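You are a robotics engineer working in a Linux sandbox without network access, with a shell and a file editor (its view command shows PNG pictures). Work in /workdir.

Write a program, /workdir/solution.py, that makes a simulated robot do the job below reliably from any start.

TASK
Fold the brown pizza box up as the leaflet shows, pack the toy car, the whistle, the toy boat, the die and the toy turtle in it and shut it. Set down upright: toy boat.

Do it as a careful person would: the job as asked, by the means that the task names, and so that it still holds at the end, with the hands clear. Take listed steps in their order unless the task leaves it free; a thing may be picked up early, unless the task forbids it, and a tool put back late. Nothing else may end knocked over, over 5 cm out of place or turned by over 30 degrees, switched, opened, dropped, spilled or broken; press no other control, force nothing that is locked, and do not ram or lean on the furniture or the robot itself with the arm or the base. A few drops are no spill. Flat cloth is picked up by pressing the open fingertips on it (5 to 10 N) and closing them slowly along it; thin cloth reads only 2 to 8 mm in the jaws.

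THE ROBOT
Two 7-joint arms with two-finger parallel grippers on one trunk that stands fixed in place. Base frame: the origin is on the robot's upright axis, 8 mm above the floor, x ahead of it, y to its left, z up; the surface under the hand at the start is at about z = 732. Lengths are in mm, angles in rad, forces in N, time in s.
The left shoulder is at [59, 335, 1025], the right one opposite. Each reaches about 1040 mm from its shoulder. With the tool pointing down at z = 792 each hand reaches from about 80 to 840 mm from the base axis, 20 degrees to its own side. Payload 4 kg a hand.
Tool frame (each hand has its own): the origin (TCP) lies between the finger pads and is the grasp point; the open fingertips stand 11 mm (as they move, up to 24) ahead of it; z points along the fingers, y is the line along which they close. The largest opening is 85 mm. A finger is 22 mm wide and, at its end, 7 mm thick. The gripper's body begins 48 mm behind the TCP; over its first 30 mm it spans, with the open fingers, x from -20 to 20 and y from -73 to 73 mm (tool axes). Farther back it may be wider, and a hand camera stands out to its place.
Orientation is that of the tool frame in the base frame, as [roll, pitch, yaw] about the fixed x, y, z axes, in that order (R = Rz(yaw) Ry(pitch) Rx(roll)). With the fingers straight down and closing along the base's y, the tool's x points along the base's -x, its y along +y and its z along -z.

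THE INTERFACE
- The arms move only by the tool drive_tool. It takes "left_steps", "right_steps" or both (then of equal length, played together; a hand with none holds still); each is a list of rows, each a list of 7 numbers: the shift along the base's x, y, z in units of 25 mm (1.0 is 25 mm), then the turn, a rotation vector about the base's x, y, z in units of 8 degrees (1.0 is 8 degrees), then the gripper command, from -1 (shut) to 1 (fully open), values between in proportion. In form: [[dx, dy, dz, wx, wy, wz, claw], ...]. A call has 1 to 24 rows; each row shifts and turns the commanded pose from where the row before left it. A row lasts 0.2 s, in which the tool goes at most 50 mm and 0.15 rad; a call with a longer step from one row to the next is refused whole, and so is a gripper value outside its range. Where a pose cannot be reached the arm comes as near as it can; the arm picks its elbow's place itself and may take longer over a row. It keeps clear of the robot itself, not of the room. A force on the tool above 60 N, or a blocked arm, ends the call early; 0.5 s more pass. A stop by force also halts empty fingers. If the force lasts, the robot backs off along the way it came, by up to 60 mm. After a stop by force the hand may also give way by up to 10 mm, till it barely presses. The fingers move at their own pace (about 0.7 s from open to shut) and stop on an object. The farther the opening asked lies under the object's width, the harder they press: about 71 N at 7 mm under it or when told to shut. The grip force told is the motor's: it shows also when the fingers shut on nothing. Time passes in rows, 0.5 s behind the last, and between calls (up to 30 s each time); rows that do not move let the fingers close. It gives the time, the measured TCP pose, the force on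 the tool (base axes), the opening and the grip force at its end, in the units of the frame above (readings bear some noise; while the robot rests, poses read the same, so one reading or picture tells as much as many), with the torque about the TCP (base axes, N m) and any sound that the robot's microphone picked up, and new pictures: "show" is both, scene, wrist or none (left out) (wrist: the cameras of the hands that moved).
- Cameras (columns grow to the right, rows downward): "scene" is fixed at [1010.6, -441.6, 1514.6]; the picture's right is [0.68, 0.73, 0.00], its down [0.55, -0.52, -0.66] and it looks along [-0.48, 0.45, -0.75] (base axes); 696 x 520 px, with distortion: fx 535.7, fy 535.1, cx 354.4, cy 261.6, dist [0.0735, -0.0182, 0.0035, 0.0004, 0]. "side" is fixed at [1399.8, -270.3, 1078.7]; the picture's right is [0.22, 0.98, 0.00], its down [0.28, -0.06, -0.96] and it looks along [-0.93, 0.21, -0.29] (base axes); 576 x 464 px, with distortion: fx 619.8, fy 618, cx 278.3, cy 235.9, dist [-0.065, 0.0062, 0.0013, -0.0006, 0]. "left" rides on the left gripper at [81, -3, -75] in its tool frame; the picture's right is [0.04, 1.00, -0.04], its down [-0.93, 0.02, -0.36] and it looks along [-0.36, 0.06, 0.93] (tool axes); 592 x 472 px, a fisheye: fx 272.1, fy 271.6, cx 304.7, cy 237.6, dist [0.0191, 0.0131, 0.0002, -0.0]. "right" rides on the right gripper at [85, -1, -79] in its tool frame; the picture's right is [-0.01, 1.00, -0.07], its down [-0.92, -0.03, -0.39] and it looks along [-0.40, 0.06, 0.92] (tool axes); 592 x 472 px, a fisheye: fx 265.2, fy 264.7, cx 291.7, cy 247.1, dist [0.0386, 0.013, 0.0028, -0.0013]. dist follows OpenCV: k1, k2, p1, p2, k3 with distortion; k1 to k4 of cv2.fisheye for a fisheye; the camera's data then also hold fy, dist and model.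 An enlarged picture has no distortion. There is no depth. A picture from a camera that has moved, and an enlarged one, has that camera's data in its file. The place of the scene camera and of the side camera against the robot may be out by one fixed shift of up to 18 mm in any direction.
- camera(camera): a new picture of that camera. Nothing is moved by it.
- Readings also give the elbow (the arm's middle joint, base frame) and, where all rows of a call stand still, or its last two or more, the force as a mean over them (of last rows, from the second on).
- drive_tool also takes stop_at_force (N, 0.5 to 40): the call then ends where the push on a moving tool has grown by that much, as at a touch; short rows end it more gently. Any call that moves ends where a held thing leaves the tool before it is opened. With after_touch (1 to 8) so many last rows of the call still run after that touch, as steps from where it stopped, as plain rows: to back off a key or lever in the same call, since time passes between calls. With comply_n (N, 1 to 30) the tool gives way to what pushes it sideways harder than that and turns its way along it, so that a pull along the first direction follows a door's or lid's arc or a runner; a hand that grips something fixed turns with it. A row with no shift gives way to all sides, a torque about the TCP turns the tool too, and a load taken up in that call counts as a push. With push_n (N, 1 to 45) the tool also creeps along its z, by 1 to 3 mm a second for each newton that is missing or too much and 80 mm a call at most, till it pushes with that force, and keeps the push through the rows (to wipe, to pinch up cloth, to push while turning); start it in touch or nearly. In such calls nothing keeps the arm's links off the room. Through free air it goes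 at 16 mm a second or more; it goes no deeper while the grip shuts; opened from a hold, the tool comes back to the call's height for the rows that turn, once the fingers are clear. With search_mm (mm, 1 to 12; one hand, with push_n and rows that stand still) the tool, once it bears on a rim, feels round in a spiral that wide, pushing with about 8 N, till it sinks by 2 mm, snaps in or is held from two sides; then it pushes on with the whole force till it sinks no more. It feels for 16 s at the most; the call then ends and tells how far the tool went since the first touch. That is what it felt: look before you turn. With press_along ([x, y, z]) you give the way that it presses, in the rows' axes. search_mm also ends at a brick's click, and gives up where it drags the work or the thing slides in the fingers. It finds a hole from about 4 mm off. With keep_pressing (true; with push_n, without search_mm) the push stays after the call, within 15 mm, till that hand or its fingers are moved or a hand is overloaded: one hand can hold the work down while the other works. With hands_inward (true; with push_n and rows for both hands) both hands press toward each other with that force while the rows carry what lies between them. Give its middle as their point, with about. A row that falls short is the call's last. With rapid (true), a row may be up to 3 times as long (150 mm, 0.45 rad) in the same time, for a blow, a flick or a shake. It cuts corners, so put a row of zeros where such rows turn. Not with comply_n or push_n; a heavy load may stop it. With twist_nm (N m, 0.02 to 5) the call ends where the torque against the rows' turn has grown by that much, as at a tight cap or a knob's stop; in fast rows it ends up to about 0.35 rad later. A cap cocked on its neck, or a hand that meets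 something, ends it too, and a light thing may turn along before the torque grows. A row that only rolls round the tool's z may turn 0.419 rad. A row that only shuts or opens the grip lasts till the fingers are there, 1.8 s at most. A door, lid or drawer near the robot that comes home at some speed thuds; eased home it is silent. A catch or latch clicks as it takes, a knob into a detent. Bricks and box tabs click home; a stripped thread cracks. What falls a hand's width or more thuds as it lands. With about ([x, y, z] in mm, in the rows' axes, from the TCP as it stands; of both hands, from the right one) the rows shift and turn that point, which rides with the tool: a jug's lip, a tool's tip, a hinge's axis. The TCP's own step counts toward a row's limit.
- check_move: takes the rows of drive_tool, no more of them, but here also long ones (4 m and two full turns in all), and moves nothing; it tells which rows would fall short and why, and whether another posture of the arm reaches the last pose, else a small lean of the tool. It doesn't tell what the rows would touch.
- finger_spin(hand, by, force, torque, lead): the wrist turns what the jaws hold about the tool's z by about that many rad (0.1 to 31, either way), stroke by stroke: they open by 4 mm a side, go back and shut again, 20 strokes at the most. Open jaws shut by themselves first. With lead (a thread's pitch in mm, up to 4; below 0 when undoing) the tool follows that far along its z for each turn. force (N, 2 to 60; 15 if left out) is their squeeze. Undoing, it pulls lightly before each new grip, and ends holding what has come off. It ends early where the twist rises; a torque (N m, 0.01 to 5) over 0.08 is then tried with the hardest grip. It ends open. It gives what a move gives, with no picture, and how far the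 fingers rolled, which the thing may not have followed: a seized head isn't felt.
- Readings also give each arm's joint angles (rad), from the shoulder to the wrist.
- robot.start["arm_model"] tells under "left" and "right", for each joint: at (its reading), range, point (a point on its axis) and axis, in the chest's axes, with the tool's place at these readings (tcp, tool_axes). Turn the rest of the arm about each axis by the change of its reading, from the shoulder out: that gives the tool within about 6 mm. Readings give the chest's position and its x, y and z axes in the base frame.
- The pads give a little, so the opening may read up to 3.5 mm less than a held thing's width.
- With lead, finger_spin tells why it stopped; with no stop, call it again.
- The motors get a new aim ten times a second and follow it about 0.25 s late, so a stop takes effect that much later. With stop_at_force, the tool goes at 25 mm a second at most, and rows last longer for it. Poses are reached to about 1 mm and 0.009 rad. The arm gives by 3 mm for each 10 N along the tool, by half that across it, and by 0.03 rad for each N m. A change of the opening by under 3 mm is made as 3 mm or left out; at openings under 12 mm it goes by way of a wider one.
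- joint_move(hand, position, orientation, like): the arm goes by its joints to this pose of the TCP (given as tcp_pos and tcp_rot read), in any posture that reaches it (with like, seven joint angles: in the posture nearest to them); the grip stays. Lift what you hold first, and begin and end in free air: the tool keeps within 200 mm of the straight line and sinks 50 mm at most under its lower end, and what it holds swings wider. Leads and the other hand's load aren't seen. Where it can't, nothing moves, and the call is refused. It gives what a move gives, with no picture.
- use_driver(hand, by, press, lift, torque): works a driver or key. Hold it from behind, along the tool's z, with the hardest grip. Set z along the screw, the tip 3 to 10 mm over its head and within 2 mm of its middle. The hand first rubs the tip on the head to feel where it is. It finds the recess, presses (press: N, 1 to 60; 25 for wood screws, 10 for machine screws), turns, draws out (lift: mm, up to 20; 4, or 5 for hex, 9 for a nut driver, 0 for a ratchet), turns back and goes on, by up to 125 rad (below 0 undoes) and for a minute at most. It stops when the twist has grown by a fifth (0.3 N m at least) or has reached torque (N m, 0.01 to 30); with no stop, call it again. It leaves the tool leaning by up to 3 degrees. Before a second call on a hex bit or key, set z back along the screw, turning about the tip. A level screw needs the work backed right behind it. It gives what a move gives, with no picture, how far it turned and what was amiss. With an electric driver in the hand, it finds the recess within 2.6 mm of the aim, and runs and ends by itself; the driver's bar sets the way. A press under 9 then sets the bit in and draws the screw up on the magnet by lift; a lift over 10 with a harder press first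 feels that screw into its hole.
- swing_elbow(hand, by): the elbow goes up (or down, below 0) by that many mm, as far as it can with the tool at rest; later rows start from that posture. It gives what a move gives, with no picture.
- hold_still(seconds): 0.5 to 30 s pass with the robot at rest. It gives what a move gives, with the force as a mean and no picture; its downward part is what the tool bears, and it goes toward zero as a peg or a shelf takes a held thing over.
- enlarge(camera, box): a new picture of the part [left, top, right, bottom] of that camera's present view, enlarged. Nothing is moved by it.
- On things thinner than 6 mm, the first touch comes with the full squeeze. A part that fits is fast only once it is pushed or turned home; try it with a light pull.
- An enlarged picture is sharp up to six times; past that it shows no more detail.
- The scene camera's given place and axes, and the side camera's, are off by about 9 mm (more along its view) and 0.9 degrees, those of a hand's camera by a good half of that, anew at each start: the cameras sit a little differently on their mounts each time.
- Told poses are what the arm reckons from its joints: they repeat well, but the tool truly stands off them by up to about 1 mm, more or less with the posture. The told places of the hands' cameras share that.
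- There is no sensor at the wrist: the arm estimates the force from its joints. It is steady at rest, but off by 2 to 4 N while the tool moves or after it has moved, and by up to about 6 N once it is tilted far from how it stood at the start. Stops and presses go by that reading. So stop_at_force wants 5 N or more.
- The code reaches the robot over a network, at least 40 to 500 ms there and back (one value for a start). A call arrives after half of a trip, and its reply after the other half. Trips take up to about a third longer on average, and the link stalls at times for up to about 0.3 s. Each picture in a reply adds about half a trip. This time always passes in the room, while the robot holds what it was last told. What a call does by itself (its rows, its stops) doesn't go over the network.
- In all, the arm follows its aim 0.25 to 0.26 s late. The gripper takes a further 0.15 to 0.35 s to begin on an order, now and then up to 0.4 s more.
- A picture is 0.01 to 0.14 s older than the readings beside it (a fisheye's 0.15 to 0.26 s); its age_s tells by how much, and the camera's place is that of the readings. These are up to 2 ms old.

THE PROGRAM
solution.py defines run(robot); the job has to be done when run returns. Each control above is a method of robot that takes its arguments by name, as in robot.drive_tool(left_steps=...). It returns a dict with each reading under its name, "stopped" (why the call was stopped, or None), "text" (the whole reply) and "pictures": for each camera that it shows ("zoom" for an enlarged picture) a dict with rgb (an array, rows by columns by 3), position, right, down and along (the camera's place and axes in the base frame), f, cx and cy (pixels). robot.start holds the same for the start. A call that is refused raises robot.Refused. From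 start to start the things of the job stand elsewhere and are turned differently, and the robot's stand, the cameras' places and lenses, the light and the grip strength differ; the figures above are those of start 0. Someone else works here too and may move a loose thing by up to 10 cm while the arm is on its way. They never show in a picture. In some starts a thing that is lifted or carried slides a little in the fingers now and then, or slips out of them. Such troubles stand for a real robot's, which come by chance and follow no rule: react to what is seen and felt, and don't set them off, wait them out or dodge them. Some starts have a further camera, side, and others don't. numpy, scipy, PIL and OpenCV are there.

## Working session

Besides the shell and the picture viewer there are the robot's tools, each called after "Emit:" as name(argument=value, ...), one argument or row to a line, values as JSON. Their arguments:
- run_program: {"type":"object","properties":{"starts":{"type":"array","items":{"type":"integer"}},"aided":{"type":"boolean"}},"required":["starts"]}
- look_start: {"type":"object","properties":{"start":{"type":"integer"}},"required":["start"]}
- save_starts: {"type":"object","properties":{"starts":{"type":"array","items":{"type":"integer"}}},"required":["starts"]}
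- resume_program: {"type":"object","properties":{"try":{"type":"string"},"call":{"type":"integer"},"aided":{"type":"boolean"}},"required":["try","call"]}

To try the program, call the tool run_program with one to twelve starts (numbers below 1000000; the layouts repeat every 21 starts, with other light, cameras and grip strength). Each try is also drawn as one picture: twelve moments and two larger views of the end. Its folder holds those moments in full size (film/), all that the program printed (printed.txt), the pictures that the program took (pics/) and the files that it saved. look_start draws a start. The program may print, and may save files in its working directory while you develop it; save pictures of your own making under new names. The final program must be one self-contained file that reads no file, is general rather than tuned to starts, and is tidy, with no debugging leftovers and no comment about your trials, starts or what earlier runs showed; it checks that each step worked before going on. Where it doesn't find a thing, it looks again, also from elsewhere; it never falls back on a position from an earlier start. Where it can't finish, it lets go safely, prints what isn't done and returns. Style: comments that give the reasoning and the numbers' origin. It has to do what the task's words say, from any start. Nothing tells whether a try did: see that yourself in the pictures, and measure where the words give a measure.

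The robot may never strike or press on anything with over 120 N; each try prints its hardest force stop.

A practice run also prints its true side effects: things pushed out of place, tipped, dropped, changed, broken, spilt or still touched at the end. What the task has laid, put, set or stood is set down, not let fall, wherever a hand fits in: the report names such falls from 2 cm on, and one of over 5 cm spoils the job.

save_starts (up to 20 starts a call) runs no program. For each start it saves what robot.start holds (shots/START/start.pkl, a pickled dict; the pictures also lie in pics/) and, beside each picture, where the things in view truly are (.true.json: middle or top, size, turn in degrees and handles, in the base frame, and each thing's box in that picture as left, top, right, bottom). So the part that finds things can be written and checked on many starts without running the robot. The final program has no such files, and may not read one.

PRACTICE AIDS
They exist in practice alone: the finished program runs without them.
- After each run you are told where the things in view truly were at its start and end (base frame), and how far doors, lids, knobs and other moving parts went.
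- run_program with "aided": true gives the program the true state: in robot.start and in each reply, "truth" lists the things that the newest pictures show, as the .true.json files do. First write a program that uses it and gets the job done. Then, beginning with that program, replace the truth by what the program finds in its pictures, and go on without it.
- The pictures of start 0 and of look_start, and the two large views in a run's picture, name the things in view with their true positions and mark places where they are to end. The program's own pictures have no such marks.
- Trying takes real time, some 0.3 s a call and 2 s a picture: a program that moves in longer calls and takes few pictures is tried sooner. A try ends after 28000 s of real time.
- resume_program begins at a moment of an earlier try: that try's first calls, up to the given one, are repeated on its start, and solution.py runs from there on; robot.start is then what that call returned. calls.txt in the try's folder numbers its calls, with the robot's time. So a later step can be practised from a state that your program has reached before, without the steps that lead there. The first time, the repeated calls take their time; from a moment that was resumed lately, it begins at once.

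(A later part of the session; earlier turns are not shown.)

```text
truly, at the start (base frame, mm): brown pizza box middle [538.0, -72.0, 748.0], turned -111.0 degrees; toy car middle [664.0, 43.0, 758.0], turned 165.0 degrees; brown pizza box inside top [540.0, -72.0, 749.0], turned -111.0 degrees; whistle middle [367.0, 55.0, 755.0], turned 166.0 degrees; toy boat middle [355.0, 112.0, 760.0], turned -177.0 degrees; die middle [607.0, 76.0, 759.0], turned 44.0 degrees; toy turtle middle [847.0, 12.0, 757.0], turned -64.0 degrees; brown pizza box right side middle [502.0, -167.0, 748.0], turned to 0.0 degrees (shut 90.0, open 0.0); brown pizza box right back ear middle [597.0, -203.0, 748.0], turned to 0.0 degrees (shut 90.0, open 0.0); brown pizza box right front ear middle [405.0, -130.0, 748.0], turned to -0.0 degrees (shut 90.0, open 0.0); brown pizza box back wall middle [634.0, -108.0, 748.0], turned to -0.0 degrees (shut 90.0, open 0.0); brown pizza box front wall middle [443.0, -35.0, 748.0], turned to -0.0 degrees (shut 90.0, open 0.0); box leaflet middle [621.0, 252.0, 879.0], turned -6.0 degrees; brown pizza box right lid wing middle [694.0, -230.0, 748.0], turned to 0.0 degrees (shut 90.0, open 0.0); brown pizza box wall top middle [420.0, -27.0, 748.0], turned to 0.0 degrees (shut 90.0, open 0.0); brown pizza box inner wall middle [398.0, -18.0, 748.0], turned to 0.0 degrees (shut 90.0, open 0.0)
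truly, at the end (base frame, mm): brown pizza box middle [594.0, -107.0, 748.0], turned 90.0 degrees; toy car middle [548.0, -64.0, 761.0], turned -180.0 degrees; brown pizza box inside top [593.0, -107.0, 749.0], turned 90.0 degrees; whistle middle [627.0, -64.0, 758.0], turned -180.0 degrees; toy boat middle [555.0, -149.0, 763.0], turned -179.0 degrees; die middle [591.0, -107.0, 762.0], turned 0.0 degrees; toy turtle middle [628.0, -147.0, 760.0], turned -94.0 degrees; box leaflet middle [621.0, 252.0, 879.0], turned -6.0 degrees; brown pizza box left back ear middle [516.0, -165.0, 768.0], turned to 89.3 degrees (shut 90.0, open 0.0); brown pizza box left side middle [595.0, -188.0, 769.0], turned to 90.3 degrees (shut 90.0, open 0.0); brown pizza box left lid wing middle [590.0, -183.0, 771.0], turned to 94.5 degrees (shut 90.0, open 0.0); folded orange t-shirt middle [511.0, 501.0, 778.0], turned 85.0 degrees; brown pizza box back wall middle [512.0, -107.0, 769.0], turned to 87.0 degrees (shut 90.0, open 0.0); folded orange t-shirt middle [501.0, 498.0, 756.0], turned 82.0 degrees; brown pizza box lid middle [587.0, -107.0, 787.0], turned to 94.4 degrees (shut 90.0, open 0.0); brown pizza box left front ear middle [673.0, -162.0, 768.0], turned to 89.5 degrees (shut 90.0, open 0.0)
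truly, parts that move: brown pizza box right side turns from 90 (shut) to 0 (open) degrees: 0 at the start, 0 to 144.1 on the way, 88.6 at the end; brown pizza box right back ear turns from 90 (shut) to 0 (open) degrees: 0 at the start, -22.8 to 157.9 on the way, 89.7 at the end; brown pizza box right front ear turns from 90 (shut) to 0 (open) degrees: -0 at the start, -22.9 to 153.4 on the way, 89.5 at the end; brown pizza box back wall turns from 90 (shut) to 0 (open) degrees: -0 at the start, -1.3 to 90.6 on the way, 87 at the end; brown pizza box front wall turns from 90 (shut) to 0 (open) degrees: -0 at the start, -0 to 90.6 on the way, 89.3 at the end; brown pizza box right lid wing turns from 90 (shut) to 0 (open) degrees: 0 at the start, 0 to 168 on the way, 90.3 at the end; brown pizza box wall top turns from 90 (shut) to 0 (open) degrees: 0 at the start, 0 to 98.2 on the way, 82.4 at the end; brown pizza box inner wall turns from 90 (shut) to 0 (open) degrees: 0 at the start, 0 to 99.4 on the way, 96.5 at the end

start 2020: the program ran to its end; ended at 882 s after 565 calls; force stops 0; side effects: none; picture: runs/063_start2020/film.png
truly, at the start (base frame, mm): brown pizza box middle [497.0, -71.0, 739.0], turned -97.0 degrees; toy car middle [589.0, 90.0, 748.0], turned 165.0 degrees; brown pizza box inside top [499.0, -72.0, 740.0], turned -97.0 degrees; whistle middle [313.0, 39.0, 746.0], turned -73.0 degrees; toy boat middle [353.0, 104.0, 752.0], turned -30.0 degrees; die middle [763.0, 38.0, 749.0], turned 178.0 degrees; toy turtle middle [698.0, 61.0, 747.0], turned -39.0 degrees; box leaflet middle [565.0, 253.0, 870.0], turned -1.0 degrees; brown pizza box right side middle [485.0, -173.0, 739.0], turned to 0.0 degrees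 (shut 90.0, open 0.0); brown pizza box right back ear middle [586.0, -184.0, 739.0], turned to 0.0 degrees (shut 90.0, open 0.0); brown pizza box right front ear middle [382.0, -160.0, 739.0], turned to -0.0 degrees (shut 90.0, open 0.0); brown pizza box back wall middle [599.0, -83.0, 739.0], turned to -0.0 degrees (shut 90.0, open 0.0); folded orange t-shirt middle [442.0, 486.0, 768.0], turned 90.0 degrees; brown pizza box front wall middle [396.0, -59.0, 739.0], turned to -0.0 degrees (shut 90.0, open 0.0); brown pizza box right lid wing middle [687.0, -187.0, 739.0], turned to 0.0 degrees (shut 90.0, open 0.0); folded orange t-shirt middle [432.0, 482.0, 747.0], turned 88.0 degrees
truly, at the end (base frame, mm): brown pizza box middle [595.0, -81.0, 739.0], turned 90.0 degrees; toy car middle [553.0, -119.0, 751.0], turned 180.0 degrees; brown pizza box inside top [594.0, -81.0, 740.0], turned 90.0 degrees; whistle middle [626.0, -120.0, 749.0], turned -2.0 degrees; toy boat middle [553.0, -41.0, 755.0], turned 179.0 degrees; die middle [592.0, -83.0, 752.0], turned -90.0 degrees; toy turtle middle [630.0, -42.0, 750.0], turned -178.0 degrees; box leaflet middle [565.0, 253.0, 870.0], turned -1.0 degrees; folded orange t-shirt middle [442.0, 486.0, 768.0], turned 90.0 degrees; brown pizza box left back ear middle [517.0, -140.0, 759.0], turned to 89.4 degrees (shut 90.0, open 0.0); brown pizza box left lid wing middle [591.0, -158.0, 762.0], turned to 91.5 degrees (shut 90.0, open 0.0); brown pizza box left side middle [595.0, -163.0, 759.0], turned to 90.0 degrees (shut 90.0, open 0.0); folded orange t-shirt middle [432.0, 482.0, 747.0], turned 88.0 degrees; brown pizza box back wall middle [513.0, -82.0, 759.0], turned to 87.4 degrees (shut 90.0, open 0.0);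 brown pizza box lid middle [588.0, -81.0, 778.0], turned to 94.0 degrees (shut 90.0, open 0.0); brown pizza box left front ear middle [674.0, -137.0, 759.0], turned to 89.5 degrees (shut 90.0, open 0.0)
truly, parts that move: brown pizza box right side turns from 90 (shut) to 0 (open) degrees: 0 at the start, 0 to 146.4 on the way, 88.7 at the end; brown pizza box right back ear turns from 90 (shut) to 0 (open) degrees: 0 at the start, -27.9 to 158 on the way, 90.2 at the end; brown pizza box right front ear turns from 90 (shut) to 0 (open) degrees: -0 at the start, -27.9 to 154.9 on the way, 89.5 at the end; brown pizza box back wall turns from 90 (shut) to 0 (open) degrees: -0 at the start, -1.3 to 90.2 on the way, 87.4 at the end; brown pizza box front wall turns from 90 (shut) to 0 (open) degrees: -0 at the start, -0 to 90.6 on the way, 89.3 at the end; brown pizza box right lid wing turns from 90 (shut) to 0 (open) degrees: 0 at the start, -0.4 to 154.1 on the way, 90.4 at the end; brown pizza box wall top turns from 90 (shut) to 0 (open) degrees: 0 at the start, 0 to 97.7 on the way, 82.4 at the end; brown pizza box lid turns from 90 (shut) to 0 (open) degrees: 0 at the start, -1.2 to 94 on the way, 94 at the end

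start 2022: the program ran to its end; ended at 930 s after 514 calls; force stops 0; side effects: none; picture: runs/063_start2022/film.png
truly, at the start (base frame, mm): brown pizza box middle [553.0, -32.0, 741.0], turned -96.0 degrees; toy car middle [743.0, 159.0, 751.0], turned -97.0 degrees; brown pizza box inside top [555.0, -32.0, 743.0], turned -96.0 degrees; whistle middle [924.0, 171.0, 748.0], turned -22.0 degrees; toy boat middle [390.0, 113.0, 754.0], turned 6.0 degrees; die middle [507.0, 138.0, 751.0], turned -115.0 degrees; toy turtle middle [839.0, 164.0, 749.0], turned 120.0 degrees; brown pizza box right side middle [543.0, -134.0, 741.0], turned to 0.0 degrees (shut 90.0, open 0.0); box leaflet middle [660.0, 323.0, 872.0], turned 5.0 degrees; brown pizza box right front ear middle [440.0, -123.0, 741.0], turned to -0.0 degrees (shut 90.0, open 0.0); brown pizza box right back ear middle [644.0, -143.0, 741.0], turned to 0.0 degrees (shut 90.0, open 0.0); brown pizza box front wall middle [451.0, -22.0, 741.0], turned to -0.0 degrees (shut 90.0, open 0.0); brown pizza box wall top middle [427.0, -20.0, 741.0], turned to 0.0 degrees (shut 90.0, open 0.0); brown pizza box back wall middle [655.0, -42.0, 741.0], turned to -0.0 degrees (shut 90.0, open 0.0); brown pizza box inner wall middle [404.0, -18.0, 741.0], turned to 0.0 degrees (shut 90.0, open 0.0); brown pizza box left front ear middle [459.0, 80.0, 741.0], turned to -0.0 degrees (shut 90.0, open 0.0)
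truly, at the end (base frame, mm): brown pizza box middle [588.0, -42.0, 741.0], turned 90.0 degrees; toy car middle [545.0, 3.0, 754.0], turned 0.0 degrees; brown pizza box inside top [586.0, -42.0, 743.0], turned 90.0 degrees; whistle middle [543.0, -74.0, 751.0], turned -92.0 degrees; toy boat middle [615.0, -83.0, 757.0], turned 3.0 degrees; die middle [582.0, -40.0, 754.0], turned -91.0 degrees; toy turtle middle [618.0, 5.0, 752.0], turned 160.0 degrees; box leaflet middle [660.0, 323.0, 872.0], turned 5.0 degrees; brown pizza box left back ear middle [510.0, -100.0, 762.0], turned to 89.3 degrees (shut 90.0, open 0.0); brown pizza box left side middle [588.0, -123.0, 762.0], turned to 90.0 degrees (shut 90.0, open 0.0); brown pizza box left lid wing middle [583.0, -116.0, 764.0], turned to 100.7 degrees (shut 90.0, open 0.0); folded orange t-shirt middle [501.0, 550.0, 771.0], turned 96.0 degrees; folded orange t-shirt middle [492.0, 545.0, 750.0], turned 93.0 degrees; brown pizza box back wall middle [506.0, -42.0, 762.0], turned to 87.1 degrees (shut 90.0, open 0.0); brown pizza box lid middle [581.0, -42.0, 779.0], turned to 95.2 degrees (shut 90.0, open 0.0); brown pizza box left front ear middle [667.0, -98.0, 762.0], turned to 89.5 degrees (shut 90.0, open 0.0)
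truly, parts that move: brown pizza box right side turns from 90 (shut) to 0 (open) degrees: 0 at the start, 0 to 145.1 on the way, 88.4 at the end; brown pizza box right front ear turns from 90 (shut) to 0 (open) degrees: -0 at the start, -25.5 to 153.6 on the way, 89.5 at the end; brown pizza box right back ear turns from 90 (shut) to 0 (open) degrees: 0 at the start, -25.5 to 159.2 on the way, 89.7 at the end; brown pizza box front wall turns from 90 (shut) to 0 (open) degrees: -0 at the start, -0 to 90.6 on the way, 89.4 at the end; brown pizza box wall top turns from 90 (shut) to 0 (open) degrees: 0 at the start, 0 to 93.8 on the way, 79.1 at the end; brown pizza box back wall turns from 90 (shut) to 0 (open) degrees: -0 at the start, -1.3 to 90.6 on the way, 87.1 at the end; brown pizza box inner wall turns from 90 (shut) to 0 (open) degrees: 0 at the start, 0 to 109.2 on the way, 99.7 at the end; brown pizza box left front ear turns from 90 (shut) to 0 (open) degrees: -0 at the start, -14.3 to 154.8 on the way, 89.5 at the end

start 2023: the program ran to its end; ended at 1009 s after 597 calls; force stops 0; side effects: none; picture: runs/063_start2023/film.png
truly, at the start (base frame, mm): brown pizza box middle [536.0, -118.0, 735.0], turned 89.0 degrees; toy car middle [539.0, 28.0, 744.0], turned -7.0 degrees; brown pizza box inside top [534.0, -118.0, 736.0], turned 89.0 degrees; whistle middle [324.0, 18.0, 742.0], turned -63.0 degrees; toy boat middle [410.0, 49.0, 746.0], turned 158.0 degrees; die middle [618.0, 20.0, 745.0], turned -96.0 degrees; toy turtle middle [841.0, -7.0, 742.0], turned -39.0 degrees; box leaflet middle [617.0, 192.0, 866.0], turned -3.0 degrees; brown pizza box left back ear middle [433.0, -218.0, 735.0], turned to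 0.0 degrees (shut 90.0, open 0.0); brown pizza box left side middle [534.0, -220.0, 735.0], turned to 0.0 degrees (shut 90.0, open 0.0); folded orange t-shirt middle [490.0, 439.0, 764.0], turned 88.0 degrees; brown pizza box back wall middle [434.0, -116.0, 735.0], turned to -0.0 degrees (shut 90.0, open 0.0); brown pizza box left lid wing middle [333.0, -207.0, 735.0], turned to 0.0 degrees (shut 90.0, open 0.0); brown pizza box left front ear middle [638.0, -222.0, 735.0], turned to -0.0 degrees (shut 90.0, open 0.0); folded orange t-shirt middle [480.0, 435.0, 743.0], turned 86.0 degrees; brown pizza box lid middle [337.0, -115.0, 735.0], turned to 0.0 degrees (shut 90.0, open 0.0)
truly, at the end (base frame, mm): brown pizza box middle [572.0, -159.0, 735.0], turned 90.0 degrees; toy car middle [529.0, -120.0, 747.0], turned 0.0 degrees; brown pizza box inside top [570.0, -159.0, 736.0], turned 90.0 degrees; whistle middle [602.0, -118.0, 745.0], turned -2.0 degrees; toy boat middle [526.0, -200.0, 749.0], turned 180.0 degrees; die middle [562.0, -160.0, 748.0], turned -90.0 degrees; toy turtle middle [606.0, -188.0, 745.0], turned 1.0 degrees; box leaflet middle [617.0, 192.0, 866.0], turned -3.0 degrees; brown pizza box left back ear middle [494.0, -217.0, 755.0], turned to 89.4 degrees (shut 90.0, open 0.0); brown pizza box left lid wing middle [567.0, -236.0, 758.0], turned to 89.3 degrees (shut 90.0, open 0.0); brown pizza box left side middle [572.0, -240.0, 755.0], turned to 89.4 degrees (shut 90.0, open 0.0); folded orange t-shirt middle [490.0, 439.0, 764.0], turned 88.0 degrees; folded orange t-shirt middle [480.0, 435.0, 743.0], turned 86.0 degrees; brown pizza box back wall middle [489.0, -159.0, 755.0], turned to 87.0 degrees (shut 90.0, open 0.0);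 brown pizza box lid middle [565.0, -159.0, 773.0], turned to 94.6 degrees (shut 90.0, open 0.0); brown pizza box left front ear middle [651.0, -215.0, 755.0], turned to 89.5 degrees (shut 90.0, open 0.0)
truly, parts that move: brown pizza box left back ear turns from 90 (shut) to 0 (open) degrees: 0 at the start, -27.9 to 158 on the way, 89.4 at the end; brown pizza box left side turns from 90 (shut) to 0 (open) degrees: 0 at the start, 0 to 146.2 on the way, 89.4 at the end; brown pizza box back wall turns from 90 (shut) to 0 (open) degrees: -0 at the start, -1.6 to 90.3 on the way, 87 at the end; brown pizza box left lid wing turns from 90 (shut) to 0 (open) degrees: 0 at the start, 0 to 159.2 on the way, 89.3 at the end; brown pizza box left front ear turns from 90 (shut) to 0 (open) degrees: -0 at the start, -27.9 to 152.9 on the way, 89.5 at the end; brown pizza box lid turns from 90 (shut) to 0 (open) degrees: 0 at the start, -0.8 to 94.6 on the way, 94.6 at the end; brown pizza box front wall turns from 90 (shut) to 0 (open) degrees: -0 at the start, -0 to 90.5 on the way, 89.4 at the end; brown pizza box wall top turns from 90 (shut) to 0 (open) degrees: 0 at the start, 0 to 91.2 on the way, 80.4 at the end

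start 2024: the program ran to its end; ended at 988 s after 518 calls; force stops 0; side effects: none; picture: runs/063_start2024/film.png
truly, at the start (base frame, mm): brown pizza box middle [544.0, -66.0, 742.0], turned 106.0 degrees; toy car middle [341.0, 80.0, 752.0], turned -85.0 degrees; brown pizza box inside top [543.0, -67.0, 744.0], turned 106.0 degrees; whistle middle [834.0, -15.0, 750.0], turned 14.0 degrees; toy boat middle [738.0, 101.0, 754.0], turned -169.0 degrees; die middle [765.0, -60.0, 752.0], turned 90.0 degrees; toy turtle middle [505.0, 74.0, 751.0], turned -162.0 degrees; brown pizza box left back ear middle [476.0, -193.0, 742.0], turned to 0.0 degrees (shut 90.0, open 0.0); brown pizza box left side middle [573.0, -164.0, 742.0], turned to 0.0 degrees (shut 90.0, open 0.0); brown pizza box back wall middle [446.0, -95.0, 742.0], turned to -0.0 degrees (shut 90.0, open 0.0); brown pizza box left lid wing middle [377.0, -212.0, 742.0], turned to 0.0 degrees (shut 90.0, open 0.0); brown pizza box left front ear middle [673.0, -135.0, 742.0], turned to -0.0 degrees (shut 90.0, open 0.0); box leaflet middle [646.0, 258.0, 873.0], turned 5.0 degrees; brown pizza box lid middle [353.0, -123.0, 742.0], turned to -0.0 degrees (shut 90.0, open 0.0); brown pizza box front wall middle [643.0, -37.0, 742.0], turned to -0.0 degrees (shut 90.0, open 0.0); brown pizza box right back ear middle [418.0, 3.0, 742.0], turned to 0.0 degrees (shut 90.0, open 0.0)
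truly, at the end (base frame, mm): brown pizza box middle [595.0, -93.0, 742.0], turned 90.0 degrees; toy car middle [552.0, -132.0, 755.0], turned -3.0 degrees; brown pizza box inside top [593.0, -93.0, 744.0], turned 90.0 degrees; whistle middle [624.0, -61.0, 753.0], turned 0.0 degrees; toy boat middle [552.0, -51.0, 757.0], turned -178.0 degrees; die middle [584.0, -91.0, 755.0], turned -180.0 degrees; toy turtle middle [624.0, -126.0, 754.0], turned 179.0 degrees; box leaflet middle [646.0, 258.0, 873.0], turned 5.0 degrees; brown pizza box left back ear middle [517.0, -152.0, 763.0], turned to 89.4 degrees (shut 90.0, open 0.0); folded orange t-shirt middle [459.0, 472.0, 772.0], turned 96.0 degrees; brown pizza box left side middle [595.0, -174.0, 763.0], turned to 89.4 degrees (shut 90.0, open 0.0); brown pizza box left lid wing middle [591.0, -168.0, 765.0], turned to 95.7 degrees (shut 90.0, open 0.0); folded orange t-shirt middle [450.0, 467.0, 751.0], turned 94.0 degrees; brown pizza box back wall middle [512.0, -93.0, 763.0], turned to 87.1 degrees (shut 90.0, open 0.0); brown pizza box lid middle [588.0, -93.0, 781.0], turned to 94.6 degrees (shut 90.0, open 0.0); brown pizza box left front ear middle [674.0, -148.0, 763.0], turned to 89.5 degrees (shut 90.0, open 0.0)
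truly, parts that move: brown pizza box left back ear turns from 90 (shut) to 0 (open) degrees: 0 at the start, -27.8 to 158.1 on the way, 89.4 at the end; brown pizza box left side turns from 90 (shut) to 0 (open) degrees: 0 at the start, 0 to 145.9 on the way, 89.4 at the end; brown pizza box back wall turns from 90 (shut) to 0 (open) degrees: -0 at the start, -1.7 to 90.5 on the way, 87.1 at the end; brown pizza box left lid wing turns from 90 (shut) to 0 (open) degrees: 0 at the start, 0 to 162.9 on the way, 95.7 at the end; brown pizza box left front ear turns from 90 (shut) to 0 (open) degrees: -0 at the start, -27.8 to 151.1 on the way, 89.5 at the end; brown pizza box lid turns from 90 (shut) to 0 (open) degrees: -0 at the start, -1.3 to 94.6 on the way, 94.6 at the end; brown pizza box front wall turns from 90 (shut) to 0 (open) degrees: -0 at the start, -0 to 90.6 on the way, 89.4 at the end; brown pizza box right back ear turns from 90 (shut) to 0 (open) degrees: 0 at the start, -14 to 156.8 on the way, 89.3 at the end

start 2025: the program ran to its end; ended at 952 s after 546 calls; force stops 0; side effects: none; picture: runs/063_start2025/film.png
truly, at the start (base frame, mm): brown pizza box middle [548.0, -139.0, 739.0], turned -84.0 degrees; toy car middle [450.0, 31.0, 747.0], turned 111.0 degrees; brown pizza box inside top [550.0, -139.0, 740.0], turned -84.0 degrees; whistle middle [377.0, -18.0, 746.0], turned -125.0 degrees; toy boat middle [692.0, 43.0, 750.0], turned -147.0 degrees; die middle [863.0, 49.0, 749.0], turned -60.0 degrees; toy turtle middle [889.0, -131.0, 747.0], turned -10.0 degrees; box leaflet middle [603.0, 185.0, 870.0], turned 3.0 degrees; brown pizza box right front ear middle [455.0, -251.0, 739.0], turned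 to -0.0 degrees (shut 90.0, open 0.0); brown pizza box right side middle [558.0, -241.0, 739.0], turned to 0.0 degrees (shut 90.0, open 0.0); brown pizza box front wall middle [446.0, -149.0, 739.0], turned to -0.0 degrees (shut 90.0, open 0.0); brown pizza box wall top middle [423.0, -152.0, 739.0], turned to 0.0 degrees (shut 90.0, open 0.0); brown pizza box inner wall middle [399.0, -154.0, 739.0], turned to 0.0 degrees (shut 90.0, open 0.0); brown pizza box right back ear middle [659.0, -230.0, 739.0], turned to 0.0 degrees (shut 90.0, open 0.0); brown pizza box left side middle [538.0, -37.0, 739.0], turned to 0.0 degrees (shut 90.0, open 0.0); brown pizza box back wall middle [650.0, -129.0, 739.0], turned to -0.0 degrees (shut 90.0, open 0.0)
truly, at the end (base frame, mm): brown pizza box middle [583.0, -151.0, 739.0], turned 90.0 degrees; toy car middle [540.0, -188.0, 750.0], turned 180.0 degrees; brown pizza box inside top [581.0, -151.0, 740.0], turned 90.0 degrees; whistle middle [541.0, -105.0, 749.0], turned 177.0 degrees; toy boat middle [613.0, -108.0, 753.0], turned -180.0 degrees; die middle [577.0, -148.0, 752.0], turned -1.0 degrees; toy turtle middle [616.0, -194.0, 750.0], turned -92.0 degrees; box leaflet middle [603.0, 185.0, 870.0], turned 3.0 degrees; brown pizza box left back ear middle [504.0, -209.0, 759.0], turned to 89.3 degrees (shut 90.0, open 0.0); folded orange t-shirt middle [464.0, 409.0, 768.0], turned 94.0 degrees; brown pizza box left lid wing middle [577.0, -228.0, 762.0], turned to 90.5 degrees (shut 90.0, open 0.0); brown pizza box left side middle [582.0, -233.0, 759.0], turned to 89.7 degrees (shut 90.0, open 0.0); folded orange t-shirt middle [454.0, 404.0, 747.0], turned 91.0 degrees; brown pizza box back wall middle [500.0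, -150.0, 759.0], turned to 87.0 degrees (shut 90.0, open 0.0); brown pizza box lid middle [576.0, -151.0, 778.0], turned to 94.3 degrees (shut 90.0, open 0.0); brown pizza box left front ear middle [661.0, -208.0, 759.0], turned to 89.5 degrees (shut 90.0, open 0.0)
truly, parts that move: brown pizza box right front ear turns from 90 (shut) to 0 (open) degrees: -0 at the start, -26.7 to 155.1 on the way, 89.5 at the end; brown pizza box right side turns from 90 (shut) to 0 (open) degrees: 0 at the start, 0 to 145.5 on the way, 88.9 at the end; brown pizza box front wall turns from 90 (shut) to 0 (open) degrees: -0 at the start, -0 to 90.7 on the way, 89.3 at the end; brown pizza box wall top turns from 90 (shut) to 0 (open) degrees: 0 at the start, 0 to 90.9 on the way, 82.3 at the end; brown pizza box inner wall turns from 90 (shut) to 0 (open) degrees: 0 at the start, 0 to 109.9 on the way, 96.6 at the end; brown pizza box right back ear turns from 90 (shut) to 0 (open) degrees: 0 at the start, -26.7 to 157.1 on the way, 89.5 at the end; brown pizza box left side turns from 90 (shut) to 0 (open) degrees: 0 at the start, 0 to 141.3 on the way, 89.7 at the end; brown pizza box back wall turns from 90 (shut) to 0 (open) degrees: -0 at the start, -1.3 to 90.5 on the way, 87 at the end

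start 2026: the program ran to its end; ended at 997 s after 554 calls; force stops 0; side effects: none; picture: runs/063_start2026/film.png
truly, at the start (base frame, mm): brown pizza box middle [637.0, -211.0, 736.0], turned 103.0 degrees; toy car middle [413.0, -14.0, 746.0], turned -70.0 degrees; brown pizza box inside top [635.0, -212.0, 738.0], turned 103.0 degrees; whistle middle [531.0, -14.0, 744.0], turned -16.0 degrees; toy boat middle [631.0, -26.0, 749.0], turned -1.0 degrees; die middle [758.0, -35.0, 747.0], turned 21.0 degrees; toy turtle middle [905.0, -86.0, 745.0], turned -125.0 degrees; box leaflet middle [660.0, 106.0, 868.0], turned -4.0 degrees; brown pizza box left lid wing middle [461.0, -348.0, 736.0], turned to 0.0 degrees (shut 90.0, open 0.0); brown pizza box left back ear middle [561.0, -334.0, 736.0], turned to 0.0 degrees (shut 90.0, open 0.0); brown pizza box lid middle [443.0, -257.0, 736.0], turned to 0.0 degrees (shut 90.0, open 0.0); brown pizza box back wall middle [537.0, -235.0, 736.0], turned to -0.0 degrees (shut 90.0, open 0.0); brown pizza box left side middle [660.0, -311.0, 736.0], turned to 0.0 degrees (shut 90.0, open 0.0); brown pizza box right side middle [613.0, -112.0, 736.0], turned to 0.0 degrees (shut 90.0, open 0.0); brown pizza box lid flap middle [353.0, -278.0, 736.0], turned to 0.0 degrees (shut 90.0, open 0.0); brown pizza box right back ear middle [515.0, -135.0, 736.0], turned to 0.0 degrees (shut 90.0, open 0.0)
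truly, at the end (base frame, mm): brown pizza box middle [562.0, -239.0, 736.0], turned 90.0 degrees; toy car middle [520.0, -201.0, 749.0], turned -1.0 degrees; brown pizza box inside top [560.0, -239.0, 738.0], turned 90.0 degrees; whistle middle [604.0, -212.0, 747.0], turned -85.0 degrees; toy boat middle [604.0, -276.0, 752.0], turned -90.0 degrees; die middle [558.0, -239.0, 750.0], turned 89.0 degrees; toy turtle middle [514.0, -280.0, 748.0], turned 109.0 degrees; brown pizza box left lid wing middle [557.0, -316.0, 760.0], turned to 88.5 degrees (shut 90.0, open 0.0); brown pizza box left side middle [561.0, -321.0, 757.0], turned to 89.4 degrees (shut 90.0, open 0.0); box leaflet middle [660.0, 106.0, 868.0], turned -4.0 degrees; brown pizza box left back ear middle [483.0, -297.0, 757.0], turned to 89.5 degrees (shut 90.0, open 0.0); folded orange t-shirt middle [537.0, 355.0, 766.0], turned 87.0 degrees; brown pizza box back wall middle [479.0, -238.0, 757.0], turned to 87.0 degrees (shut 90.0, open 0.0); brown pizza box left front ear middle [640.0, -295.0, 757.0], turned to 89.5 degrees (shut 90.0, open 0.0); brown pizza box lid middle [555.0, -239.0, 775.0], turned to 94.7 degrees (shut 90.0, open 0.0); folded orange t-shirt middle [527.0, 351.0, 745.0], turned 85.0 degrees
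truly, parts that move: brown pizza box left lid wing turns from 90 (shut) to 0 (open) degrees: 0 at the start, 0 to 151 on the way, 88.5 at the end; brown pizza box left back ear turns from 90 (shut) to 0 (open) degrees: 0 at the start, -16.2 to 156.4 on the way, 89.5 at the end; brown pizza box lid turns from 90 (shut) to 0 (open) degrees: 0 at the start, -0.8 to 94.7 on the way, 94.7 at the end; brown pizza box back wall turns from 90 (shut) to 0 (open) degrees: -0 at the start, -1.6 to 90.4 on the way, 87 at the end; brown pizza box left side turns from 90 (shut) to 0 (open) degrees: 0 at the start, 0 to 141.7 on the way, 89.4 at the end; brown pizza box right side turns from 90 (shut) to 0 (open) degrees: 0 at the start, 0 to 137.8 on the way, 90.1 at the end; brown pizza box lid flap turns from 90 (shut) to 0 (open) degrees: 0 at the start, -1 to 124.8 on the way, 84.8 at the end; brown pizza box right back ear turns from 90 (shut) to 0 (open) degrees: 0 at the start, -7.2 to 157.4 on the way, 89.4 at the end

start 2028: the program ran to its end; ended at 925 s after 574 calls; force stops 0; side effects: none; picture: runs/063_start2028/film.png
truly, at the start (base frame, mm): brown pizza box middle [614.0, -146.0, 744.0], turned 131.0 degrees; toy car middle [422.0, -25.0, 753.0], turned 60.0 degrees; brown pizza box inside top [612.0, -147.0, 745.0], turned 131.0 degrees; whistle middle [870.0, -20.0, 752.0], turned -91.0 degrees; toy boat middle [608.0, 47.0, 757.0], turned 179.0 degrees; die middle [930.0, 40.0, 754.0], turned -3.0 degrees; toy turtle middle [473.0, 30.0, 753.0], turned 27.0 degrees; brown pizza box left back ear middle [604.0, -290.0, 744.0], turned to 0.0 degrees (shut 90.0, open 0.0); brown pizza box back wall middle [536.0, -213.0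, 744.0], turned to -0.0 degrees (shut 90.0, open 0.0); brown pizza box left lid wing middle [522.0, -348.0, 744.0], turned to 0.0 degrees (shut 90.0, open 0.0); brown pizza box lid middle [463.0, -277.0, 744.0], turned to -0.0 degrees (shut 90.0, open 0.0); brown pizza box left side middle [681.0, -224.0, 744.0], turned to 0.0 degrees (shut 90.0, open 0.0); box leaflet middle [668.0, 208.0, 875.0], turned 2.0 degrees; brown pizza box right back ear middle [470.0, -136.0, 744.0], turned to 0.0 degrees (shut 90.0, open 0.0); brown pizza box lid flap middle [393.0, -337.0, 744.0], turned to 0.0 degrees (shut 90.0, open 0.0); brown pizza box right lid wing middle [400.0, -209.0, 744.0], turned to 0.0 degrees (shut 90.0, open 0.0)
truly, at the end (base frame, mm): brown pizza box middle [579.0, -161.0, 744.0], turned 90.0 degrees; toy car middle [536.0, -197.0, 756.0], turned 0.0 degrees; brown pizza box inside top [577.0, -161.0, 745.0], turned 90.0 degrees; whistle middle [609.0, -130.0, 755.0], turned -19.0 degrees; toy boat middle [608.0, -200.0, 760.0], turned 180.0 degrees; die middle [533.0, -162.0, 757.0], turned -90.0 degrees; toy turtle middle [539.0, -120.0, 756.0], turned 89.0 degrees; brown pizza box left back ear middle [500.0, -219.0, 764.0], turned to 89.3 degrees (shut 90.0, open 0.0); brown pizza box left side middle [579.0, -243.0, 764.0], turned to 89.4 degrees (shut 90.0, open 0.0); brown pizza box left lid wing middle [574.0, -237.0, 767.0], turned to 93.7 degrees (shut 90.0, open 0.0); box leaflet middle [668.0, 208.0, 875.0], turned 2.0 degrees; folded orange t-shirt middle [506.0, 434.0, 773.0], turned 95.0 degrees; brown pizza box back wall middle [496.0, -161.0, 764.0], turned to 87.0 degrees (shut 90.0, open 0.0); folded orange t-shirt middle [496.0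, 429.0, 752.0], turned 92.0 degrees; brown pizza box lid middle [572.0, -161.0, 782.0], turned to 94.6 degrees (shut 90.0, open 0.0); brown pizza box left front ear middle [657.0, -217.0, 764.0], turned to 89.5 degrees (shut 90.0, open 0.0)
truly, parts that move: brown pizza box left back ear turns from 90 (shut) to 0 (open) degrees: 0 at the start, -16.3 to 156.3 on the way, 89.3 at the end; brown pizza box back wall turns from 90 (shut) to 0 (open) degrees: -0 at the start, -1.7 to 90.6 on the way, 87 at the end; brown pizza box left lid wing turns from 90 (shut) to 0 (open) degrees: 0 at the start, 0 to 160.3 on the way, 93.7 at the end; brown pizza box lid turns from 90 (shut) to 0 (open) degrees: -0 at the start, -1.8 to 94.6 on the way, 94.6 at the end; brown pizza box left side turns from 90 (shut) to 0 (open) degrees: 0 at the start, 0 to 141.7 on the way, 89.4 at the end; brown pizza box right back ear turns from 90 (shut) to 0 (open) degrees: 0 at the start, -7.1 to 157.6 on the way, 89.3 at the end; brown pizza box lid flap turns from 90 (shut) to 0 (open) degrees: 0 at the start, -2 to 124.7 on the way, 84.9 at the end; brown pizza box right lid wing turns from 90 (shut) to 0 (open) degrees: 0 at the start, 0 to 158.6 on the way, 92.8 at the end

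start 2029: the program ran to its end; ended at 1090 s after 551 calls; force stops 0; side effects: none; picture: runs/063_start2029/film.png
truly, at the start (base frame, mm): brown pizza box middle [568.0, -135.0, 740.0], turned -62.0 degrees; toy car middle [459.0, 4.0, 750.0], turned -21.0 degrees; brown pizza box inside top [569.0, -134.0, 742.0], turned -62.0 degrees; whistle middle [337.0, -33.0, 748.0], turned -134.0 degrees; toy boat middle [854.0, 75.0, 753.0], turned 43.0 degrees; die middle [668.0, 110.0, 752.0], turned -169.0 degrees; toy turtle middle [886.0, 31.0, 748.0], turned -19.0 degrees; box leaflet middle [592.0, 229.0, 871.0], turned 7.0 degrees; brown pizza box front wall middle [478.0, -183.0, 740.0], turned to -0.0 degrees (shut 90.0, open 0.0); brown pizza box wall top middle [456.0, -194.0, 740.0], turned to 0.0 degrees (shut 90.0, open 0.0); brown pizza box inner wall middle [436.0, -205.0, 740.0], turned to 0.0 degrees (shut 90.0, open 0.0); brown pizza box right front ear middle [524.0, -274.0, 740.0], turned to -0.0 degrees (shut 90.0, open 0.0); brown pizza box right side middle [616.0, -225.0, 740.0], turned to 0.0 degrees (shut 90.0, open 0.0); brown pizza box left front ear middle [428.0, -94.0, 740.0], turned to -0.0 degrees (shut 90.0, open 0.0); brown pizza box left side middle [519.0, -45.0, 740.0], turned to 0.0 degrees (shut 90.0, open 0.0); brown pizza box back wall middle [658.0, -86.0, 740.0], turned to -0.0 degrees (shut 90.0, open 0.0)
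truly, at the end (base frame, mm): brown pizza box middle [583.0, -141.0, 740.0], turned 90.0 degrees; toy car middle [539.0, -100.0, 753.0], turned 0.0 degrees; brown pizza box inside top [581.0, -141.0, 742.0], turned 90.0 degrees; whistle middle [535.0, -180.0, 751.0], turned -107.0 degrees; toy boat middle [609.0, -104.0, 756.0], turned -2.0 degrees; die middle [578.0, -143.0, 755.0], turned 178.0 degrees; toy turtle middle [619.0, -181.0, 751.0], turned 1.0 degrees; box leaflet middle [592.0, 229.0, 871.0], turned 7.0 degrees; brown pizza box left back ear middle [504.0, -199.0, 761.0], turned to 89.4 degrees (shut 90.0, open 0.0); brown pizza box left side middle [583.0, -222.0, 761.0], turned to 89.8 degrees (shut 90.0, open 0.0); brown pizza box left lid wing middle [578.0, -216.0, 764.0], turned to 95.3 degrees (shut 90.0, open 0.0); folded orange t-shirt middle [425.0, 450.0, 770.0], turned 98.0 degrees; folded orange t-shirt middle [416.0, 444.0, 749.0], turned 95.0 degrees; brown pizza box back wall middle [500.0, -141.0, 761.0], turned to 87.5 degrees (shut 90.0, open 0.0); brown pizza box lid middle [576.0, -141.0, 779.0], turned to 94.0 degrees (shut 90.0, open 0.0); brown pizza box left front ear middle [661.0, -197.0, 761.0], turned to 89.5 degrees (shut 90.0, open 0.0)
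truly, parts that move: brown pizza box front wall turns from 90 (shut) to 0 (open) degrees: -0 at the start, -0 to 90.7 on the way, 89.3 at the end; brown pizza box wall top turns from 90 (shut) to 0 (open) degrees: 0 at the start, 0 to 90.1 on the way, 81.1 at the end; brown pizza box inner wall turns from 90 (shut) to 0 (open) degrees: 0 at the start, 0 to 108.6 on the way, 97.8 at the end; brown pizza box right front ear turns from 90 (shut) to 0 (open) degrees: -0 at the start, -27.1 to 151.1 on the way, 89.5 at the end; brown pizza box right side turns from 90 (shut) to 0 (open) degrees: 0 at the start, 0 to 145.6 on the way, 88.7 at the end; brown pizza box left front ear turns from 90 (shut) to 0 (open) degrees: -0 at the start, -21.3 to 149.3 on the way, 89.5 at the end; brown pizza box left side turns from 90 (shut) to 0 (open) degrees: 0 at the start, 0 to 143.5 on the way, 89.8 at the end; brown pizza box back wall turns from 90 (shut) to 0 (open) degrees: -0 at the start, -1.8 to 90.5 on the way, 87.5 at the end
```

```bash
cd /workdir; python3 dev/summ.py 063 | cut -c1-230 | head -70; cat runs/063_*/printed.txt | head
```

```text
== 063_start1997
TOYS 55  s0.00 MISSING ['toy boat', 'toy turtle']
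RETRY pinch_wing ('right',) it did not come out right
RETRY pinch_wing ('right',) it did not come out right
RETRY pack_toy ('toy boat',) it did not come out right
 ! stopped in row 2 (right hand): the held thing left the tool; the commanded pose is now the measured one
TOYS 598  s0.00 MISSING ['toy car', 'whistle', 'toy boat', 'die', 'toy turtle']
  least ag 46.0 toy 0.0 s-=84 s+=84 be+=88 fe+=86 be-=86 fe-=86 s-=84 s+=90 fr=90 fr=92 fl=64 w+=58 w+=88 w-=58 w-=86 w-=86 w-=70 w-=94 li=92
== 063_start2006
TOYS 55  s0.85 MISSING ['whistle']
RETRY roll_front () the right hand did not get hold of both layers of the front wall roll_front:1587 > pinch:1197
TOYS 568  s0.00 MISSING ['toy car', 'whistle', 'toy boat', 'die', 'toy turtle']
  least ag 45.0 toy 0.0 s-=86 s+=86 be+=88 fe+=86 be-=90 fe-=84 s-=86 s+=90 fr=88 fr=56 s+=90 fr=90 fl=58 w+=58 w+=94 w-=56 w-=94 li=92
== 063_start2013
TOYS 64  s0.00 MISSING ['toy turtle']
 ! stopped in row 2 (left hand): the held thing left the tool; the commanded pose is now the measured one
TOYS 340  s0.10 MISSING ['whistle']
 ! stopped in row 4 (left hand): the held thing left the tool; the commanded pose is now the measured one
RETRY pack_toy ('die',) the left hand was stopped: stopped in row 4 (left hand): the held thing left the tool; the commanded pose is now the measured one pack_toy:1929 > take_toy:1924 > foll
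TOYS 594  s0.00 MISSING ['toy car', 'toy boat', 'die', 'toy turtle']
  least ag 48.0 toy 0.0 s+=86 s-=88 be-=92 fe-=86 be+=88 fe+=86 s+=86 s-=90 fr=92 fr=92 fl=58 w+=58 w+=94 w-=56 w-=92 li=94
== 063_start2017
TOYS 331  s0.45 MISSING ['whistle']
 ! stopped in row 3 (right hand): the held thing left the tool; the commanded pose is now the measured one
TOYS 521  s0.00 MISSING ['toy car', 'whistle', 'toy boat', 'die', 'toy turtle']
  least ag 45.0 toy 0.0 s+=86 s-=84 be-=88 fe-=88 be+=88 fe+=86 s+=86 s-=92 fr=90 fr=92 fl=52 w+=58 w+=88 w-=54 w-=94 li=92
== 063_start2020
TOYS 55  s0.00 MISSING ['toy car', 'die', 'toy turtle']
 ! stopped in row 11 (right hand): the held thing left the tool; the commanded pose is now the measured one
RETRY pack_toy ('toy boat',) it did not come out right
TOYS 561  s0.00 MISSING ['toy car', 'whistle', 'toy boat', 'die', 'toy turtle']
  least ag 47.0 toy 0.0 s+=86 s-=86 be-=88 fe-=88 be+=90 fe+=84 s+=86 s-=92 fr=90 fr=90 fl=54 w+=48 w+=90 w-=58 w-=94 li=88
== 063_start2022
TOYS 55  s0.85 MISSING ['toy boat', 'die']
TOYS 358  s0.48 MISSING ['toy boat']
TOYS 510  s0.00 MISSING ['toy car', 'toy boat', 'die', 'toy turtle']
  least ag 47.0 toy 0.0 s+=86 s-=84 be-=90 fe-=88 be+=90 fe+=86 s+=86 s-=90 fr=90 fr=92 fl=56 w+=62 w+=94 w-=54 w-=94 li=92
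== 063_start2023
TOYS 55  s0.82 MISSING ['toy boat']
RETRY fold_side ('left', 157) it did not come out right
RETRY fold_side ('left', 157) it did not come out right
TOYS 593  s0.00 MISSING ['toy car', 'toy boat', 'die', 'toy turtle']
  least ag 42.0 toy 0.0 s-=86 s+=4 s+=-2 s+=2 s+=-2 s+=84 be+=90 fe+=86 be-=90 fe-=84 s-=86 s+=90 fr=90 fr=90 fl=58 w+=58 w+=92 w-=58 w-=92 li=94
== 063_start2024
TOYS 55  s0.88 MISSING ['toy car']
TOYS 514  s0.00 MISSING ['toy car', 'toy boat', 'die', 'toy turtle']
  least ag 48.0 toy 0.0 s-=86 s+=82 be+=88 fe+=86 be-=90 fe-=86 s-=86 s+=90 fr=92 fr=90 fl=58 w+=58 w+=96 w-=58 w-=94 li=94
== 063_start2025
TOYS 55  s0.86 MISSING ['toy car', 'whistle']
 ! stopped in row 2 (left hand): the held thing left the tool; the commanded pose is now the measured one
 ! stopped in row 10 (right hand): the held thing left the tool; the commanded pose is now the measured one
TOYS 542  s0.00 MISSING ['toy car', 'whistle', 'toy boat', 'die', 'toy turtle']
  least ag 50.0 toy 0.0 s+=86 s-=84 be-=90 fe-=86 be+=90 fe+=86 s+=86 s-=90 fr=90 fr=90 fl=56 w+=58 w+=88 w-=58 w-=92 li=92
== 063_start2026
TOYS 58  s0.84 MISSING ['toy car', 'whistle']
 ! heard: thud | stopped in row 4 (right hand): the held thing left the tool; the commanded pose is now the measured one
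 plan FAILED carry<pack_toy right the right hand was stopped: stopped in row 4 (right hand): the held thing left the tool; the commanded pose is now the measured one
RETRY pack_toy ('toy car',) the right hand was stopped: stopped in row 4 (right hand): the held thing left the tool; the commanded pose is now the measured one pack_toy:1937 > approach:1148 
TOYS 550  s0.00 MISSING ['toy car', 'toy boat', 'die', 'toy turtle']
  least ag 42.0 toy 0.0 s-=84 s+=84 be+=84 fe+=90 be-=86 fe-=84 s-=84 s+=94 fr=92 fr=90 fl=60 w+=58 w+=90 w-=58 w-=88 li=90
== 063_start2028
TOYS 56  s0.86 MISSING ['toy car']
 plan FAILED carry<pack_toy left the left hand has no clear way
RETRY pack_toy ('die',) it did not come out right
TOYS 570  s0.00 MISSING ['toy car', 'toy boat', 'die', 'toy turtle']
  least ag 46.0 toy 0.0 s-=82 s+=82 be+=84 fe+=86 be-=88 fe-=84 s-=84 s+=92 fr=90 fr=92 fl=58 w+=60 w+=92 w-=58 w-=92 li=94
== 063_start2029
TOYS 56  s0.86 MISSING ['whistle']
TOYS 330  s0.12 MISSING ['whistle']
TOYS 547  s0.00 MISSING ['toy car', 'toy boat', 'die', 'toy turtle']
```

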